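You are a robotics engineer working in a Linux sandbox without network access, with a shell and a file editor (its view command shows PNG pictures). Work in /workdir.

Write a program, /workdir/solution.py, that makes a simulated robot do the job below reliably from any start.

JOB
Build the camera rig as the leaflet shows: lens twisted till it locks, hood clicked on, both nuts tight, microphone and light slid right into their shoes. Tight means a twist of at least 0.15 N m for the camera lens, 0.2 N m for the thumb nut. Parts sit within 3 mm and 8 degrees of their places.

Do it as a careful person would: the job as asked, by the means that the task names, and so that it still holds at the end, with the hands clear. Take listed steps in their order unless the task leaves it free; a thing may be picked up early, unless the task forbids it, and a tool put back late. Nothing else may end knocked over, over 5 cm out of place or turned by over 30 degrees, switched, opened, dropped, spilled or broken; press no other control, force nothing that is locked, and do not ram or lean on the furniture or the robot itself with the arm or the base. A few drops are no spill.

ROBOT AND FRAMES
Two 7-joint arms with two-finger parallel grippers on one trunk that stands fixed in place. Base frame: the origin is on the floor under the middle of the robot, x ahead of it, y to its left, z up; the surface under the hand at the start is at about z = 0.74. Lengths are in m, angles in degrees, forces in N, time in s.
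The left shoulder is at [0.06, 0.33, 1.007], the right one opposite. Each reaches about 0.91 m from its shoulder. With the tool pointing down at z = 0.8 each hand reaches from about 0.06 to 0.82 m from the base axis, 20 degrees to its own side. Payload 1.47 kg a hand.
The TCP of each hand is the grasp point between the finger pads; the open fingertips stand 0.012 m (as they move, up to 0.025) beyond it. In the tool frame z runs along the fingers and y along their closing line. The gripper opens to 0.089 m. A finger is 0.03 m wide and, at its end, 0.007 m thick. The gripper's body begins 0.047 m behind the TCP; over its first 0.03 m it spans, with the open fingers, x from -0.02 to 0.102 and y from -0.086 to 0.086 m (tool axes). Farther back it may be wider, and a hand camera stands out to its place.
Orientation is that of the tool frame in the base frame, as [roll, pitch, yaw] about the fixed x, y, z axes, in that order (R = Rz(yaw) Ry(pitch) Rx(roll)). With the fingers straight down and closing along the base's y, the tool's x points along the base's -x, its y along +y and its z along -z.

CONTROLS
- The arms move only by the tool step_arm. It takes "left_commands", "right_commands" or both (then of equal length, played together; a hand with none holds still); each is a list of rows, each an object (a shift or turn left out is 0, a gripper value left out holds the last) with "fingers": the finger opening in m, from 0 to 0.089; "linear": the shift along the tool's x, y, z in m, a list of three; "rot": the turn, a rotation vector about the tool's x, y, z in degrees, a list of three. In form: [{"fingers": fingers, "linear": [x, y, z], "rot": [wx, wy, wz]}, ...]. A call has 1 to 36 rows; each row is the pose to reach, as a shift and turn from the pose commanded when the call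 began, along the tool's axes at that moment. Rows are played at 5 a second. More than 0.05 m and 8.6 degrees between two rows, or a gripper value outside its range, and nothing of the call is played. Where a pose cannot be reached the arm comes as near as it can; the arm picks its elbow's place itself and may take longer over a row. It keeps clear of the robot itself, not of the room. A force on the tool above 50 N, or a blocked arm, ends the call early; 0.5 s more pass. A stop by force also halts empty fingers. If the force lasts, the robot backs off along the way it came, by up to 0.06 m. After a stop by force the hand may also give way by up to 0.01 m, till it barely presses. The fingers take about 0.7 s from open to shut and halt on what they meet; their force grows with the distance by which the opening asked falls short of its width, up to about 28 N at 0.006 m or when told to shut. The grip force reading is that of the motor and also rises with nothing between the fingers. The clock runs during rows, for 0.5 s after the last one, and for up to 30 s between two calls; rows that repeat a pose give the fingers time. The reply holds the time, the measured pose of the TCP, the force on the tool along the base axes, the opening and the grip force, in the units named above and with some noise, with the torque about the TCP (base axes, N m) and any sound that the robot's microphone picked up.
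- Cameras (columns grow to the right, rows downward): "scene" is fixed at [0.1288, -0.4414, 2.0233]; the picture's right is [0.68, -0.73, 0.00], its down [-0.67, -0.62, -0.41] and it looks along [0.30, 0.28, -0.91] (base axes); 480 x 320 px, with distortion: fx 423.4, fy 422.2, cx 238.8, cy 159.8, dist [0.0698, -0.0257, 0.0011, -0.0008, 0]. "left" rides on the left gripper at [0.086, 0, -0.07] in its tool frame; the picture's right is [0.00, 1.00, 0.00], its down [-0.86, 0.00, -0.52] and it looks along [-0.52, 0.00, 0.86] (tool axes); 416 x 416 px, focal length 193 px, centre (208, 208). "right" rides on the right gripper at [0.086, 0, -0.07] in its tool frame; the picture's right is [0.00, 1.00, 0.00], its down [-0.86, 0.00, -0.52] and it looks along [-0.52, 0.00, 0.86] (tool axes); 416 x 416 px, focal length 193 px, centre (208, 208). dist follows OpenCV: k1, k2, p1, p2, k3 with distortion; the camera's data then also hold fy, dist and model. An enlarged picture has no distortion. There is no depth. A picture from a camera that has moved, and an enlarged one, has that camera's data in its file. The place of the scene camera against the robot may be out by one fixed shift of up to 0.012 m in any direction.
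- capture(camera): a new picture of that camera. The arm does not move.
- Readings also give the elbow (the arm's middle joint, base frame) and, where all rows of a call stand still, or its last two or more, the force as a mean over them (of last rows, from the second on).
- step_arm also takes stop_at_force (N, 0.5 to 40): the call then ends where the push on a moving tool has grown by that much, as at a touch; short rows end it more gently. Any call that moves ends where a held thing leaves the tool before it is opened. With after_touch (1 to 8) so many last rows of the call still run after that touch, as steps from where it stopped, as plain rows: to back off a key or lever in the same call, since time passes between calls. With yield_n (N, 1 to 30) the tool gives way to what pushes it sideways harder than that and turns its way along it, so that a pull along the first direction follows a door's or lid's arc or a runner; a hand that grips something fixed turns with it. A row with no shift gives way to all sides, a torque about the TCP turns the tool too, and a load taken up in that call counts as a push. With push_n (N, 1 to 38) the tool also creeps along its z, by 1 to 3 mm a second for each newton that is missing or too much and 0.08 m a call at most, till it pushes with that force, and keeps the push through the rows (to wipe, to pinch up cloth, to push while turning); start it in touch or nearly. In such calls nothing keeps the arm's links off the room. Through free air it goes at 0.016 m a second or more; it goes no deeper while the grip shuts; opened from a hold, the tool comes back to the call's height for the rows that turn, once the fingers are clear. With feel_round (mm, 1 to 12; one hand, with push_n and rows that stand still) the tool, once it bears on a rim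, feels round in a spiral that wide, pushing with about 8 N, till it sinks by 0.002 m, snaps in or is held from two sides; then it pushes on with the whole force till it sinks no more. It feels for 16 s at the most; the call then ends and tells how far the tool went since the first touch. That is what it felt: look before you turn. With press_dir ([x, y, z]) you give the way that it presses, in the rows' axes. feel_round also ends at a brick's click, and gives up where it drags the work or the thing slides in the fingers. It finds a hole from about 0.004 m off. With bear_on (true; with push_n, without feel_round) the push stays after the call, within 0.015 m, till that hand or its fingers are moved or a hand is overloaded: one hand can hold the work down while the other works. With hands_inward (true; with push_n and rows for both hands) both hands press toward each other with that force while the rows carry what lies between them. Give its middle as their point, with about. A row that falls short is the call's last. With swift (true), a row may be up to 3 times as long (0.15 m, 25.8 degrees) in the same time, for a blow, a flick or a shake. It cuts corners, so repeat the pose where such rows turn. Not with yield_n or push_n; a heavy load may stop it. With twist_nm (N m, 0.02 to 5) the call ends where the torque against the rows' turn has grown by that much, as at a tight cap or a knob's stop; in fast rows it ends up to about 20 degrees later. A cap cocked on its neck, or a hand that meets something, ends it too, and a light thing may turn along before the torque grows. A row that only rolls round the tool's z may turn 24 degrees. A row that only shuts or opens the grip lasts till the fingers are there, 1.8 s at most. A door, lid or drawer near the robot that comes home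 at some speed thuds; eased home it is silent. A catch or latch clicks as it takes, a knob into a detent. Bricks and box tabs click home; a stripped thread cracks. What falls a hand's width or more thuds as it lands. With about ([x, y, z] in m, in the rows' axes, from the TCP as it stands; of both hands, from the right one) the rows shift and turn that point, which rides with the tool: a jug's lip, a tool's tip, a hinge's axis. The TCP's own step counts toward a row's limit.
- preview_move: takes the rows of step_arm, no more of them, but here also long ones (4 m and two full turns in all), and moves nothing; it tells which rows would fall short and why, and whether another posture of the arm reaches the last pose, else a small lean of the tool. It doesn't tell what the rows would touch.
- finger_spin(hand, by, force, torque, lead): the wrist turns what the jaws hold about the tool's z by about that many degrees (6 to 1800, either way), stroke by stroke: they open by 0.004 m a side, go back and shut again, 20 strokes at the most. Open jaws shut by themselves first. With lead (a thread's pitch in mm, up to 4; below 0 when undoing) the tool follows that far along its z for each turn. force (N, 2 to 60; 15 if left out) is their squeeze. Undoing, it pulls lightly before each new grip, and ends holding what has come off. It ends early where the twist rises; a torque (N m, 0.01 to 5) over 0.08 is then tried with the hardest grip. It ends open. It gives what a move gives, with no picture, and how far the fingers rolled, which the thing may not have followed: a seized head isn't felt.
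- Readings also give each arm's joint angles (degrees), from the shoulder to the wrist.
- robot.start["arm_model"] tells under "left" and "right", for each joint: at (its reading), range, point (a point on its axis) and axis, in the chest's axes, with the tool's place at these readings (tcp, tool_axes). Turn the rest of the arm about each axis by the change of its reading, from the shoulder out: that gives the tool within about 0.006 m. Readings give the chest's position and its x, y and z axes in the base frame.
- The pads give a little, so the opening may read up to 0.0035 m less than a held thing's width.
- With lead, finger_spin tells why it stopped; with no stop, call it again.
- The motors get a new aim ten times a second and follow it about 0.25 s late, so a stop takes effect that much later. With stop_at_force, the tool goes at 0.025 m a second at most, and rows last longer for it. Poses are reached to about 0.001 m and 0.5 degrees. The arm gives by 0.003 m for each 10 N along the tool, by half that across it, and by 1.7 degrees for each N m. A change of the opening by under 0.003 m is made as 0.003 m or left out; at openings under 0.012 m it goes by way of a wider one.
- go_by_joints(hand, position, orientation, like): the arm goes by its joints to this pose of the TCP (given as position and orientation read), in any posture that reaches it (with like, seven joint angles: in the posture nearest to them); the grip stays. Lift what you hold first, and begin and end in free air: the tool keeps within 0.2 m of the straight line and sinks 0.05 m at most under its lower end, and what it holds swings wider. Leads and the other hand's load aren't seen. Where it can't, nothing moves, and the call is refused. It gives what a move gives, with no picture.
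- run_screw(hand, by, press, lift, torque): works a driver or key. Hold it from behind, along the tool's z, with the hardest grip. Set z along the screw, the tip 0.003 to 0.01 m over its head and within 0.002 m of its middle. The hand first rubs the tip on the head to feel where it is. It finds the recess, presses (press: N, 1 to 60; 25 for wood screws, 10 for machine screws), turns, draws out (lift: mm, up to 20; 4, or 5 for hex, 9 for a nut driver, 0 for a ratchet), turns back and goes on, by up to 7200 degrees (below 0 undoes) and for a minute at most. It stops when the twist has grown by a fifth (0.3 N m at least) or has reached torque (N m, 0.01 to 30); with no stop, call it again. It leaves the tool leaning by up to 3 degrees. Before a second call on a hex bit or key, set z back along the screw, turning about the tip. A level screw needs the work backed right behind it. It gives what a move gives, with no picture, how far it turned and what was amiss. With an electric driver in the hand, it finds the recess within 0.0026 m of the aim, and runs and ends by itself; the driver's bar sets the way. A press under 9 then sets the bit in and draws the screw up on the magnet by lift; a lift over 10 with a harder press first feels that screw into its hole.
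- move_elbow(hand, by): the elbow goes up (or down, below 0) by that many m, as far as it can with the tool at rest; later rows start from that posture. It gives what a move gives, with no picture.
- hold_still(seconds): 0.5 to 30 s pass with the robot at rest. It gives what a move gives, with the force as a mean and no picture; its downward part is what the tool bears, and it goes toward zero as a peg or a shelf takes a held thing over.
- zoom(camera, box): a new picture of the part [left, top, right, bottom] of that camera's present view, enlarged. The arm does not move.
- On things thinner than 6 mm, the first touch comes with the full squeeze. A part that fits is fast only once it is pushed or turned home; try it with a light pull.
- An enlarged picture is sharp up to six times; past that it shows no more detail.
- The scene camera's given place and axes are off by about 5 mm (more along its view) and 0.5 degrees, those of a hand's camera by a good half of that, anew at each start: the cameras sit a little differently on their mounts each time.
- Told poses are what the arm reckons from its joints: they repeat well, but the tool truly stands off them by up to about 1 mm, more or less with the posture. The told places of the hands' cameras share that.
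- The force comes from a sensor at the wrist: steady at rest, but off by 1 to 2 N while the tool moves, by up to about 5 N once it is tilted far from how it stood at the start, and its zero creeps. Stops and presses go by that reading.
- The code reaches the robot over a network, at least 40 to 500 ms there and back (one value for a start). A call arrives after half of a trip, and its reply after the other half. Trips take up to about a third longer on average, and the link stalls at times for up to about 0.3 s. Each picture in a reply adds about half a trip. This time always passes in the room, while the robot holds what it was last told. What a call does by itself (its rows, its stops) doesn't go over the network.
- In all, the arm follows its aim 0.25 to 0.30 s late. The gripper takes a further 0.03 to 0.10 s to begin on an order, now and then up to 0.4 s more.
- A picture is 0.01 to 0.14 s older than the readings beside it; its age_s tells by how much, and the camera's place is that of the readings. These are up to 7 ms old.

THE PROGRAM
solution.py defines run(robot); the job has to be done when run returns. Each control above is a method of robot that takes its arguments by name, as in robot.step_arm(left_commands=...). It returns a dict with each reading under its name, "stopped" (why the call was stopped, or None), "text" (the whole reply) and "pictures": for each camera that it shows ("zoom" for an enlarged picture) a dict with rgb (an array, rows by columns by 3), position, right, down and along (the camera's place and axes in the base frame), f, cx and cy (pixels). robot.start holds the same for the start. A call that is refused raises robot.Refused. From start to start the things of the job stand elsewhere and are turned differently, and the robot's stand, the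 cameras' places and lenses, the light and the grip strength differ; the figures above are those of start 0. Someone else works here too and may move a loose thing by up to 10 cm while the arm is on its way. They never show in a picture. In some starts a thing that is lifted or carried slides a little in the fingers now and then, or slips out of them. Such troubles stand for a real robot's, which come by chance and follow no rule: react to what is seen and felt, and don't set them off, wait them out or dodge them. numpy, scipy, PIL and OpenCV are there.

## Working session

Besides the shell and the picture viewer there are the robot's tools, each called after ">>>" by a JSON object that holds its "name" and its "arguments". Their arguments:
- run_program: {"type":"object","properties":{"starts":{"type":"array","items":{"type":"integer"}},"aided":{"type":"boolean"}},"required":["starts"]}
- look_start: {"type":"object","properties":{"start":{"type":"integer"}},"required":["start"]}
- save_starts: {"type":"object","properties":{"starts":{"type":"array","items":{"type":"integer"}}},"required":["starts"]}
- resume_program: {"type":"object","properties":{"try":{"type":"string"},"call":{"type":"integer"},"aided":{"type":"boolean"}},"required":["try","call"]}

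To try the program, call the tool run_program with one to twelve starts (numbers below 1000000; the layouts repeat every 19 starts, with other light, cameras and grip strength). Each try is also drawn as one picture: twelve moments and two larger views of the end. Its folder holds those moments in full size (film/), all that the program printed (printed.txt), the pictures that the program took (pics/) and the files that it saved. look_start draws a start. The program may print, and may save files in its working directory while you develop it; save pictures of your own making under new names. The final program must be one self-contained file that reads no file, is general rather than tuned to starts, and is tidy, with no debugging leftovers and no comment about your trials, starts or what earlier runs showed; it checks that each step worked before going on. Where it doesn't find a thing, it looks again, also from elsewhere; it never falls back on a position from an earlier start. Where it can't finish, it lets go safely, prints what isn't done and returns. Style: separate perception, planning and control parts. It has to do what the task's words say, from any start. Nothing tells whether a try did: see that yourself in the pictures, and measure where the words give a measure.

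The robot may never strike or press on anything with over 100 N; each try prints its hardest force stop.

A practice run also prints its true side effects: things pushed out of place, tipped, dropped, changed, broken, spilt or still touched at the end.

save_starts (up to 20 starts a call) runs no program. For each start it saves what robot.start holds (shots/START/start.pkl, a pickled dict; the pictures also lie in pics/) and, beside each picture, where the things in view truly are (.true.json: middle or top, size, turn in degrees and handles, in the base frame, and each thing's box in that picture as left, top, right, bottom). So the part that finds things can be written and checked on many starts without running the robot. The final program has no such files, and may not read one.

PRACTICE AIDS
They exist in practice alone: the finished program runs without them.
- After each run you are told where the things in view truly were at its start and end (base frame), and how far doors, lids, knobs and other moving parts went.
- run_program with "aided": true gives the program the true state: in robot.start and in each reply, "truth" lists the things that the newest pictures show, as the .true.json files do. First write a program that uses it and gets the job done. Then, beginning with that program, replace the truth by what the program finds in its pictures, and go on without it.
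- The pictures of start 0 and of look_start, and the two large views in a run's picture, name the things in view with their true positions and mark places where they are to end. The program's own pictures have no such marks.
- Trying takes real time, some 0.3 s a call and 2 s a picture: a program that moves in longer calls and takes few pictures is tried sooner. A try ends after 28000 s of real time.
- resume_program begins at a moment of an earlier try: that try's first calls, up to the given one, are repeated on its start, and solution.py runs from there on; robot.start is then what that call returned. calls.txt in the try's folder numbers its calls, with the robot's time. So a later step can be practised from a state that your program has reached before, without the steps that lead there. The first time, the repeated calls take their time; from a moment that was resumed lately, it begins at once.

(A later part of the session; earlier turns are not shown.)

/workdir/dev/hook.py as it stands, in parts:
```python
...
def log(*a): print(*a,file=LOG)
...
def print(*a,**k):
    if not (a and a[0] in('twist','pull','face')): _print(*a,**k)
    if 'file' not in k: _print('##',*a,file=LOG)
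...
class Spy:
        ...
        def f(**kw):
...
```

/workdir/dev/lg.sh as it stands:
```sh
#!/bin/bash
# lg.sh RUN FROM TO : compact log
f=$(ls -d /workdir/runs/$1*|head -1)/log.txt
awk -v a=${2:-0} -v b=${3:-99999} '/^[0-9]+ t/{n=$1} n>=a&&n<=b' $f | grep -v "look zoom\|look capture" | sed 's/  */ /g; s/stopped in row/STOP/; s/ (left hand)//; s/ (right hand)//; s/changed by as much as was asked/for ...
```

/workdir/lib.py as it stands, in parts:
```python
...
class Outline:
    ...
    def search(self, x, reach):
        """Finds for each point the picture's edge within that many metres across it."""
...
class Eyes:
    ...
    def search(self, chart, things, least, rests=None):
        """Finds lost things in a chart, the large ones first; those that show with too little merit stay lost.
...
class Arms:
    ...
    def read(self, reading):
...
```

```bash
cd /workdir; ls runs/044_start56/ov | grep -E '^(33|34|35|36|37)'; cat dev/mo.py; sed -n 425,467p runs/044_start56/log.txt | grep -v 'look zoom' | sed 's/  */ /g; s/stopped in row/STOP/; s/: changed by as much as was asked//' | cut -c1-170; python3 dev/mo.py 044_start56 369 373
```

```text
339_locate_seated_bar.jpg
345_locate_seated_bar.jpg
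352_locate_seated_bar.jpg
357_locate_left_nut.jpg
359_locate_left_nut.jpg
363_locate_held_left_nut.jpg
369_locate_held_left_nut.jpg
373_locate_held_left_nut.jpg
import sys,glob,cv2,numpy as np
# montage: run prefix, then call numbers or patterns
d=sorted(glob.glob('/workdir/runs/%s*'%sys.argv[1]))[0]
fs=[]
for p in sys.argv[2:]:
    f=sorted(glob.glob(d+'/ov/%s*'%p)) if not p.startswith(('film','pics')) else sorted(glob.glob(d+'/'+p+'*.png'))
    fs+=f[-1:]
ims=[]
for f in fs:
    im=cv2.imread(f); s=480/im.shape[0]; im=cv2.resize(im,None,fx=s,fy=s,interpolation=cv2.INTER_AREA)
    cv2.putText(im,f.split('/')[-1][:-4],(4,14),0,0.45,(0,255,255),1); ims.append(im)
rows=[];cur=[]
for im in ims:
    if sum(i.shape[1] for i in cur)+im.shape[1]>1450 and cur: rows.append(cur);cur=[]
    cur.append(im)
rows.append(cur)
W=max(sum(i.shape[1] for i in r) for r in rows)
out=np.vstack([np.pad(np.hstack(r),((0,0),(0,W-sum(i.shape[1] for i in r)),(0,0))) for r in rows])
cv2.imwrite('/workdir/pics/m.png',out)
321 t650 post_watch>enter>glide r [521.5 -98.1 982.4] F[-2.4 4.8 1.2] g88.3 
 locate_rig base moved 2.4 mm 0.3 deg [0.78] err[ 0.5 -0.2 0.6] 
 locate_held bar moved 1.8 mm 0.9 deg [0.71] err[ 0.2 0.9 -1. ] 
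324 t657 cpu5.4 drop_in>lined_up>glide l [664.1 -39.2 896.8] F[ 0.2 0.1 -2.9] g50.5 
325 t659 drop_in>lined_up>touch {'stop_at_force': 4} l [664.3 -39.5 870.7] F[ 0.4 0.2 -2.8] g50.5 
 locate_rig base moved 0.3 mm 0.1 deg [0.8] err[ 0.5 -0.1 0.4] 
 locate_held bar moved 0.1 mm 0.2 deg [0.65] err[-0.2 0.4 -0.9] 
328 t666 cpu5.2 drop_in>lined_up>settle l [664.3 -39.4 871. ] F[ 0.4 0.2 -2.9] g50.5 
329 t667 drop_in>slide_home>touch {'stop_at_force': 5} l [664.6 -39.6 866.2] F[ 0.3 0.5 -2. ] g50.5 STOP 4 (left hand) 
330 t670 drop_in>slide_home>press {'push_n': 8, 'feel_round': 3} l [664.4 -39.8 859.7] F[-0.95 0.52 2.1 ] g50.5 STOP 5 (left hand): it sank and bears again, or is held fr
331 t672 slide_home>relax>nudge l [664.6 -39.8 862.2] F[ 0.26 0.22 -2.9 ] g50.5 
332 t673 drop_in>slide_home>touch {'stop_at_force': 5} l [664.2 -40.2 856.2] F[ 0.6 -0.1 -1.5] g50.5 STOP 5 (left hand) 
333 t678 drop_in>slide_home>press {'push_n': 8, 'feel_round': 3} l [662.3 -39.4 845.2] F[-1. 1.06 3.22] g50.5 STOP 5 (left hand): it sank and bears again, or is held from
334 t680 slide_home>relax>nudge l [662.3 -39.2 847.2] F[ 0.5 0.25 -2.91] g50.5 
335 t681 drop_in>slide_home>touch {'stop_at_force': 5} l [662.5 -39.3 845.2] F[ 0.5 0.4 -2. ] g50.5 STOP 3 (left hand) 
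336 t682 drop_in>let_go>set_fingers l [662.6 -39.4 845.4] F[ 0.24 0.4 -0.6 ] g59.5 
337 t684 let_go>back_off>glide l [645.3 -22.9 900.2] F[ 0.4 0.2 -0.4] g59.5 
 locate_rig base moved 2.5 mm 0.4 deg [0.8] err[ 0.3 0.8 -1.9] 
 locate_seated bar moved 3.9 mm 0.4 deg [0.67] err[ 0.3 -1.1 0.2] [3.24 2.16 0.36]
## bar: the bar is not all the way in
340 t693 cpu7.0 work>recover>rise l [644.4 -23.2 999.5] F[ 0.5 0.2 -0.4] g59.5 
341 t695 work>recover>rise r [521.5 -98.1 999.5] F[-2.2 4.6 1.1] g88.3 
342 t700 cpu3.8 park>travel>swing go_by_joints l [ 328.7 420.6 1100.5] F[-0.5 0.4 0.6] g60.1 
343 t703 enter>travel>swing go_by_joints r [ 631.3 -62.5 1000.4] F[0. 1. 0.2] g88.3 
344 t705 retake>enter>glide r [667.8 -46.3 931.6] F[-0.1 0.6 0. ] g58.3 
 locate_rig base moved 2.6 mm 0.9 deg [0.68] err[-0.3 -1. -2. ] 
 locate_seated bar moved 3.1 mm 1.3 deg [0.84] err[-0.1 -1.9 -2.9] [0.15 1.85 1.01]
346 t710 cpu2.4 lined_up>retake>glide r [666.7 -47.4 883.9] F[0.2 0.4 0.1] g58.3 
347 t712 retake>close_in>touch {'stop_at_force': 6} r [666.8 -47.4 843.6] F[0.2 0.5 0.3] g58.3 
348 t714 retake>grip>set_fingers r [667.5 -47. 844. ] F[1.67 0.42 0.21] g49.9 
349 t715 drop_in>slide_home>touch {'stop_at_force': 5} r [667.5 -46.9 844. ] F[ 0.3 -0.1 0.4] g49.9 STOP 3 (right hand) 
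350 t716 drop_in>let_go>set_fingers r [667.5 -46.9 844.1] F[-0.03 0.24 0.26] g59.2 
351 t718 let_go>back_off>glide r [666.5 -46.6 903.4] F[0.2 0.7 0. ] g59.2 
 locate_rig base moved 0.4 mm 0.9 deg [0.83] err[-0.5 -2.1 -2.1] 
 locate_seated bar moved 0.5 mm 0.2 deg [0.8] err[-0.3 -1.6 -2.8] [0.45 0.27 0.15]
```

View /workdir/pics/m.png

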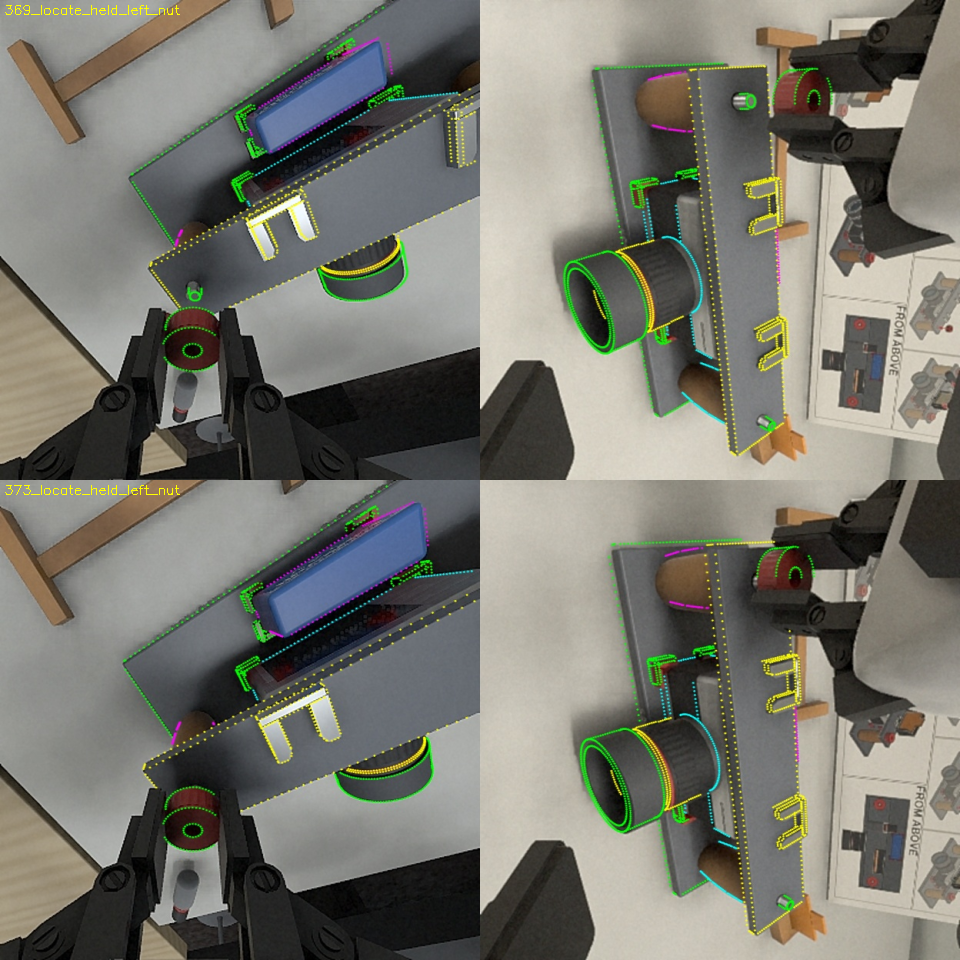

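```bash
cd /workdir; sed -n 200,320p runs/044_start51/log.txt | grep -v 'look zoom\|travel\|preview\|low way\|enter>' | sed 's/  */ /g; s/stopped in row/STOP/; s/ (left hand): changed by as much as was asked//; s/twist_on>//; s/{.stop_at_force.: [0-9.]*}//' | cut -c1-110 | awk '/>settle/{l=$0;next} {if(l){print l;l=""} print}' | head -75
```

```text
 NO LOW WAY after 2
 REFUSED go_by_joints it found no way there; nothing moved
153 t304 lined_up>carry>glide l [ 565.4 -110.2 791.5] F[-0.3 -0.7 -0.5] g54.0 
 locate_rig base moved 2.9 mm 0.2 deg [0.8] err[-2. 1.8 -0.1] 
 locate_held lens moved 0.3 mm 0.4 deg [0.67] err[ 1.5 0.6 -0.8] 
158 t312 cpu2.8 lined_up>glide l [ 562.5 -108.8 791.4] F[-0.3 -0.5 -0.5] g54.0 
159 t314 lined_up>touch  l [ 581.2 -109. 791.1] F[-0.2 -0.4 -0.5] g54.0 
 locate_rig base moved 1.2 mm 0.1 deg [0.79] err[-0.9 1.4 0.4] 
 locate_held lens moved 2.2 mm 3.0 deg [0.79] err[1.3 0.4 0.4] 
163 t319 tap_in>settle l [ 583.8 -109.1 791.2] F[-0.3 -0.4 -0.6] g54.0 
164 t321 tap_in>touch  l [ 590.4 -109.6 791.7] F[-1.1 -0.4 0.1] g54.0 STOP 9 
165 t323 shove>nudge l [ 590.3 -109.3 791.7] F[-1.39 -2.21 0.17] g54.0 
166 t324 shove>nudge l [ 590.4 -109.4 791.8] F[-3.25 -1.86 0.8 ] g54.0 
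167 t326 twist>turn_by l [ 590.5 -109.4 791.9] F[-3.07 -1.96 0.79] g54.0 
168 t331 work>twist {'twist_nm': 0.15} l [ 590.9 -113.3 790.4] F[-2.27 -3.79 -0.52] g54.0 
169 t332 holds_fast>nudge l [ 588.9 -112.9 790.7] F[-0.42 -0.87 -0.76] g54.0 
170 t334 holds_fast>nudge l [ 590.9 -113.5 790.3] F[-1.56 -1.79 -0.61] g54.0 
171 t336 lined_up><genexpr>>touch  l [ 583.5 -108.7 791.2] F[-0.4 -0.2 -0.6] g54.0 
172 t338 lined_up><genexpr>>touch  l [ 564. -109. 791.6] F[-0.3 -0.6 -0.7] g54.0 
## lens: the lens did not catch in its mount
173 t341 work>recover>rise l [ 564.6 -108.8 1000.4] F[-0.2 -0.7 -0.6] g54.0 
174 t343 work>recover>rise r [ 635.6 -179. 1000.5] F[-0.8 -1.5 0. ] g87.6 
 plan lens [('left', 'tilt 57', 'tcp', array([ 5.78, -0.27, 34.24]), 'gap 63')] False
 locate_held lens moved 1.5 mm 2.1 deg [0.93] err[ 1.5 0.6 -0.7] 
178 t349 lined_up>carry>glide l [ 563.4 -108.9 791.3] F[-0.11 -0.62 -0.79] g54.0 
 locate_rig base moved 1.6 mm 0.7 deg [0.81] err[-0.1 0.5 -0.1] 
 locate_held lens moved 1.0 mm 1.4 deg [0.71] err[ 1.4 0.4 -0.4] 
183 t357 cpu3.2 lined_up>glide l [ 564.9 -108.6 789.9] F[-0.1 -0.5 -0.7] g54.0 
184 t359 lined_up>touch  l [ 584.1 -109.1 790. ] F[-0.3 -0.7 -0.6] g54.0 
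 locate_rig base moved 1.1 mm 0.7 deg [0.77] err[-0.5 0.4 0.5] 
 locate_held lens moved 0.3 mm 0.5 deg [0.85] err[1. 0.3 0.3] 
190 t366 tap_in>settle l [ 583.9 -108.8 791.4] F[-0.2 -0.5 -0.7] g54.0 
191 t368 tap_in>touch  l [ 590.7 -109.6 791.8] F[-1. -0.5 0.3] g54.0 STOP 10 
192 t370 shove>nudge l [ 590.5 -109.4 791.7] F[-1.31 -2.17 0.1 ] g54.0 
193 t371 twist>turn_by l [ 590.5 -109.2 791.8] F[-1.82 -2.52 0.21] g54.0 
194 t376 work>twist {'twist_nm': 0.15} l [ 590.3 -112.9 790.4] F[-1.76 -2.01 -1.26] g54.0 
195 t378 holds_fast>nudge l [ 588.4 -113.1 790.1] F[-0.24 -0.87 -0.79] g54.0 
196 t380 holds_fast>nudge l [ 590.4 -113.2 790.5] F[-1.82 -2.19 -1.19] g54.0 
197 t382 lined_up><genexpr>>touch  l [ 583.2 -110. 792. ] F[-0.6 -0.5 0.7] g52.8 STOP 8 
## lens: the lens did not catch in its mount
198 t385 work>recover>rise l [ 583.2 -109.9 1000.9] F[-0.2 -0.8 -0.6] g52.8 
199 t387 work>recover>rise r [ 633.5 -177. 1000.3] F[-0.7 -1.5 0.1] g87.6 
 STALE lens in hand [ 2.61 0.21 17.61] tilt 99
 locate_held lens moved 15.8 mm 7.6 deg [0.86] err[ 1.9 1.1 -1.2] 
 plan lens [('left', 'tilt 54', 'tcp', array([25.49, -0.18, 30.25]), 'gap 62')] False
 locate_held lens moved 0.1 mm 0.0 deg [0.87] err[ 1.9 1.2 -1.2] 
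204 t396 set_down>carry>glide l [449.1 172.1 810.8] F[ 0.44 1.04 -2. ] g52.8 
205 t399 set_aside>set_down>touch {'stop_at_force': np.float64(5.0)} l [449.3 172.3 769.2] F[ 0.4 1.2 -0.7] g5
206 t400 set_down>let_go>set_fingers l [449.3 172.3 769.2] F[ 0.53 0.92 -0.76] g63.2 
207 t402 let_go>back_off>glide l [491.5 197.3 804.5] F[ 0.8 0.9 -0.9] g63.2 
 locate lens moved 1.8 mm 0.1 deg [0.92] err[ 0.3 0.2 -0.4] 
 plan lens [('left', 'tilt 45', 'tcp', array([ 7.01, 0. , 34.01]), 'gap 72'), ('left', 'tilt 57', 'tcp', array
 locate lens moved 0.1 mm 0.1 deg [0.89] err[ 0.2 0.3 -0.3] 
213 t413 bring>pick>glide l [459.6 177.9 802.1] F[ 0.6 1. -0.6] g72.4 
 locate lens moved 0.4 mm 0.1 deg [0.98] err[ 0.5 0.4 -0.5] 
215 t416 pick>close_in>touch  l [435.4 163.6 773.7] F[ 0.6 0.9 -0.7] g72.4 
216 t418 pick>grip>set_fingers l [435.6 163.8 773.8] F[ 0.55 0.83 -0.56] g52.8 
217 t419 bring>pick>glide l [435.9 163.9 803.6] F[ 0.6 0.9 -1.8] g52.8 
 locate_held lens moved 1.0 mm 0.1 deg [0.98] err[ 1. 0.1 -0.8] 
220 t425 lined_up>carry>glide l [ 563.8 -109.5 793.5] F[-0.2 -0.5 -0.6] g52.8 
 locate_rig base moved 0.7 mm 0.2 deg [0.8] err[0.1 0.7 0.3] 
 locate_held lens moved 0.6 mm 0.8 deg [0.83] err[ 0.5 0.7 -0.3] 
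225 t433 cpu2.7 lined_up>glide l [ 565.1 -109.1 792.9] F[-0.1 -0.7 -0.5] g52.8 
226 t435 lined_up>touch  l [ 583.5 -109. 792.9] F[-0.2 -0.6 -0.3] g52.8 
 locate_rig base moved 0.8 mm 0.2 deg [0.79] err[-0.6 1. 0.3] 
 locate_held lens moved 1.0 mm 1.4 deg [0.8] err[0.6 0.2 0.4] 
233 t443 tap_in>settle l [ 584. -108.4 792.5] F[ 0. -0.8 -0.3] g52.8 
234 t446 tap_in>touch  l [ 589.6 -108.6 792.4] F[-1.3 -0.8 0. ] g52.8 STOP 10 
235 t447 tap_in>glide l [ 584.8 -108.6 793.6] F[-0.4 -0.6 -0.5] g52.8 
236 t448 tap_in>settle l [ 584.5 -109.4 793.8] F[-0.3 -0.7 -0.6] g52.8 
237 t450 tap_in>touch  l [ 591.1 -109.6 794. ] F[-0.8 -0.8 0.5] g52.8 STOP 9 
```

```bash
cd /workdir; python3 - <<'E'
import glob,re,numpy as np
for d in sorted(glob.glob('runs/03[5-9]*')+glob.glob('runs/04*')):
    try: L=open(d+'/log.txt').read().split('\n')
    except: continue
    seq=[];ref=None;errs=[]
    for l in L:
        m=re.search(r' ([lr]) \[ *(\S+) +(\S+) +([\d.]+) *\]',l)
        e=re.search(r'(locate_rig base|locate_held lens).*err\[ *(\S+) +(\S+) +([-\d.]+) *\]',l)
        if e: errs=(errs+[np.array([float(e.group(k)) for k in (2,3,4)])])[-2:]
        if 'twist_on>lined_up>settle' in l and m: ref=np.array([float(m.group(k)) for k in (2,3,4)]); seq=[]; E=errs[1]-errs[0] if len(errs)==2 else 0*ref
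        if 'twist_on>tap_in>touch' in l and ref is not None: seq.append(np.array([float(m.group(k)) for k in (2,3,4)])-ref)
        if seq and ('twist_on>set_fingers' in l or l.startswith('##')):
            print(d[5:],'E',E.round(1),' '.join('%.1f(%.1f,%.1f)'%(9-s[0],s[1],s[2]) for s in seq[-5:]),'X' if l.startswith('##') else ''); seq=[]
E
```

```text
038_start1 E [ 0.3 -0.3 -1.2] 0.6(0.7,0.2) X
038_start7 E [ 0.4 -0.6 -0.9] 3.9(-0.8,-1.0) X
038_start7 E [ 0.4 -0.6 -0.9] 1.2(-1.0,0.2) X
038_start8 E [ 3.3 -2.1 -0.9] -2.4(-1.3,-0.1) X
039_start10 E [ 0.1  0.5 -1.5] 1.0(-0.3,-0.4) X
039_start11 E [-0.1  0.3 -1.4] 0.2(0.0,0.1) X
039_start12 E [-0.4 -0.6 -0.7] 0.7(1.8,0.5) X
039_start13 E [-0.7 -0.6 -1.5] 2.0(0.8,0.2) X
039_start14 E [-0.7 -0.5 -1.5] 0.4(0.1,-1.1) X
039_start15 E [ 0.1 -0.6 -1.3] 0.1(-0.1,-0.8) X
039_start2 E [-0.2 -0.1 -0.8] 0.5(-0.1,-0.2) X
039_start3 E [ 0.   0.4 -1.6] -0.2(1.3,-1.5) X
039_start4 E [ 0.   0.6 -0.5] 0.0(0.8,-1.0) X
039_start8 E [-0.5 -0.4 -1. ] 0.6(-0.1,-0.3) X
039_start9 E [-0.7  0.6 -0.7] 1.3(0.3,-1.5) X
041_start0 E [-0.3  0.5 -0.5] 3.4(-1.7,-0.8) 2.9(-2.0,-0.4) 1.4(-1.2,-0.6) 
041_start16 E [-0.4  0.3 -0.9] 1.1(-0.6,0.4) 
041_start17 E [ 0.8  0.1 -0.4] 1.6(0.7,0.3) X
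041_start17 E [ 0.6 -0.5 -0.8] -0.1(0.9,0.5) 
041_start18 E [ 0.3 -0.1 -1.1] 0.0(0.8,0.1) 
043_start21 E [ 0.2 -0.4 -1.5] 0.9(0.3,0.0) 
043_start24 E [-0.4  0.4 -1.3] 1.3(0.3,-0.4) 
043_start25 E [-0.1 -0.2 -0.8] 2.6(-0.7,0.0) X
043_start25 E [ 0.5  0.2 -1.1] 2.3(-1.0,0.8) 2.8(-1.0,1.5) 3.0(0.9,-0.1) 3.3(-1.0,-0.6) -0.3(-0.3,1.0) 
043_start26 E [-0.3  0.  -1.1] 1.4(-0.2,-0.1) 
043_start32 E [-0.7  0.4 -0.9] -0.1(-0.1,-0.1) 
043_start33 E [ 2.5  0.7 -1.1] 0.7(-0.4,-0.2) X
043_start33 E [ 1.5  0.5 -1.2] -1.2(0.1,0.1) 
043_start34 E [-0.1  0.9 -1.1] 1.1(-0.6,0.2) 
043_start37 E [-0.3 -0.4 -0.7] 0.5(0.8,-0.4) 
044_start40 E [ 0.1  0.9 -1. ] 1.4(0.8,-0.8) 
044_start41 E [-1.   0.2 -0.9] 1.6(0.4,-0.8) 
044_start44 E [-0.6  0.6 -0.5] 0.3(-0.9,0.3) 
044_start45 E [-0.1 -0.1 -1.5] 0.4(-0.1,-0.6) 
044_start49 E [-0.5 -0.4 -0.9] 1.8(-0.1,-0.2) 
044_start51 E [ 2.2 -1.   0. ] 1.4(-0.5,0.0) X
044_start51 E [ 1.5 -0.1 -0.2] 1.6(0.2,0.3) X
044_start51 E [ 1.2 -0.8  0.1] 2.9(0.5,-0.9) 1.4(-0.5,0.7) 
044_start56 E [ 0.9 -0.4 -0.6] 0.4(0.5,0.3) 
```

```bash
cd /workdir; sed -n 376,425p runs/044_start49/log.txt | grep -v 'look zoom\|travel\|preview\|low way' | sed 's/  */ /g; s/stopped in row/STOP/; s/ (left hand): changed by as much as was asked//' | cut -c1-170; ls runs/044_start49/ov | grep -E '^(29|30|31)'
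```

```text
 plan right grip [('right', 'tilt 15', 'tcp', array([ 3.5 , 0. , 55.05]), 'gap 50'), ('right', 'tilt 15', 'tcp', array([ 3.5 , 0. , 55.05]), 'gap 41')] False
291 t636 pick>enter>glide r [ 595.3 -118.2 877.4] F[-0.3 0.5 0.2] g49.7 
 locate right grip moved 0.2 mm 0.1 deg [0.9] err[ 1.1 0.3 -0. ] 
293 t638 bring>pick>glide r [ 585.6 -124.2 833.5] F[-0.3 0.4 0.2] g49.7 
 locate right grip moved 0.2 mm 0.1 deg [0.93] err[ 1.1 0.4 -0.2] 
295 t642 pick>close_in>touch {'stop_at_force': 6} r [ 576.2 -128.9 795.2] F[-0.2 0.5 0.2] g49.7 
296 t643 pick>grip>set_fingers r [ 576.2 -128.8 795.2] F[-0.31 0.48 0.22] g32.0 
297 t645 bring>pick>glide r [ 576.8 -128.7 824.9] F[-0.2 0.6 0. ] g32.0 
 locate_held right grip moved 1.5 mm 0.2 deg [0.95] err[0.2 0.4 0.1] 
300 t650 lined_up>carry>glide r [ 667.2 -328.2 933.3] F[-0.76 1.15 0.08] g30.4 
302 t655 post_watch>enter>glide l [ 657.9 -180.3 1020. ] F[0.4 0.17 0.34] g88.0 
 STALE right grip in hand [ 8.62 -2.77 33.43] tilt 18
 locate_rig base moved 0.7 mm 0.2 deg [0.75] err[ 1. -0.6 1.2] 
 locate_held right grip moved 0.0 mm 0.0 deg [0.47, 0.31] err[ 9.5 -1.5 33.1] TILT 0 true 18 
## right grip: the right grip does not show in the fingers
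305 t662 cpu4.9 work>recover>rise r [ 627.5 -328.5 1000.6] F[-0.5 0.5 -0.2] g30.4 
 plan right grip [('right', 'tilt 15', 'tcp', array([ 4.54, 0.94, 54.67]), 'gap 39')] False
 locate_held right grip moved 0.0 mm 0.0 deg [0.44, 0.47] err[ 9.8 -0.6 33.1] TILT 0 true 18 
## right grip: the right grip does not show in the fingers
 locate_held right grip moved 0.0 mm 0.0 deg [0.43, 0.44] err[ 9.8 -0.6 33.1] TILT 0 true 18 
310 t673 set_down>carry>glide r [ 457.4 -109.5 834.5] F[-0.17 0.79 -0.48] g30.4 
311 t674 set_aside>set_down>touch {'stop_at_force': np.float64(3.48)} r [ 458.2 -109.4 831.1] F[-0.2 0.5 -0.4] g30.4 STOP 3 (right hand): changed by as much as was asked 
312 t676 set_aside>set_down>touch {'stop_at_force': np.float64(3.48)} r [ 458.3 -109.3 831. ] F[-0.4 0.3 0.1] g30.4 STOP 2 (right hand): changed by as much as was asked 
313 t677 set_aside>set_down>touch {'stop_at_force': np.float64(3.48)} r [ 458.2 -109.2 830.8] F[-0.2 0.6 -0.3] g30.4 STOP 2 (right hand): changed by as much as was asked 
314 t678 set_down>let_go>set_fingers r [ 458.3 -109.2 830.8] F[-0.22 0.67 -0.04] g40.9 
315 t680 let_go>back_off>glide r [ 473. -109.2 889.7] F[-0.2 0.8 0. ] g40.9 
 STALE right grip [23.5 -2. -0.1] tilt 0
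 locate right grip moved 23.0 mm 0.1 deg [0.93] err[0.6 0.1 0.1] 
 plan right grip [('right', 'tilt 15', 'tcp', array([ 3.5 , 0. , 55.05]), 'gap 50'), ('right', 'tilt 15', 'tcp', array([ 3.5 , 0. , 55.05]), 'gap 41')] False
319 t690 pick>enter>glide r [ 455.3 -107.9 877. ] F[-0.2 0.7 0. ] g49.7 
292_locate_right_grip.jpg
294_locate_right_grip.jpg
298_locate_held_right_grip.jpg
304_locate_held_right_grip.jpg
306_locate_held_right_grip.jpg
307_locate_held_right_grip.jpg
316_locate_right_grip.jpg
```

```bash
cd /workdir; W=220 dev/lg.sh 044_start49 297 301; python3 dev/mo.py 044_start49 298 304 306; grep -h "STALE.*in hand" runs/0[34]*/log.txt | awk '{print}' | sed 's/  */ /g' | python3 -c "
import sys,re,numpy as np
for l in sys.stdin:
    v=np.array(re.search(r'\[(.*)\]',l).group(1).split(),float)
    if 8<np.linalg.norm(v)<60: print(l.strip()[6:],end=' | ')
"
```

```text
297 t645 bring>pick>glide r [ 576.8 -128.7 824.9] F[-0.2 0.6 0. ] g32.0 
 locate_held right grip moved 1.5 mm 0.2 deg [0.95] err[0.2 0.4 0.1] 
 low way [825, 885, 909, 933, 933] turn 31
 preview every row is in reach
300 t650 lined_up>carry>glide r [ 667.2 -328.2 933.3] F[-0.76 1.15 0.08] g30.4 
301 t653 enter>travel>swing go_by_joints l [ 658. -180.9 1019.4] F[0.2 0.1 0.4] g88.0 
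right grip in hand [0.64 1.36 9.46] tilt 0 | filter in hand [ 2.08 -3.38 -12.72] tilt 85 | left grip in hand [ 0.31 0.51 29.84] tilt 0 | filter in hand [ 1.63 -10.52 5.08] tilt 1 | right grip in hand [ 0.62 0.01 11.24] tilt 0 | hood in hand [ 1.09 1.34 15.21] tilt 91 | hood in hand [-7.17 0.02 -6.36] tilt 91 | lens in hand [-0.25 -1.17 31.01] tilt 0 | left grip in hand [ 1.24 -0.16 18.21] tilt 0 | lens in hand [ 1.36 1.07 29.2 ] tilt 0 | right grip in hand [-0.16 -0.14 29.51] tilt 1 | microphone in hand [ 1.73 0.13 -9.49] tilt 178 | microphone in hand [ 1.96 -0.86 -10.44] tilt 175 | base in hand [5.39 0.49 7.65] tilt 10 | right grip in hand [ 8.62 -2.77 33.43] tilt 18 | lens in hand [ 2.61 0.21 17.61] tilt 99 | 
```

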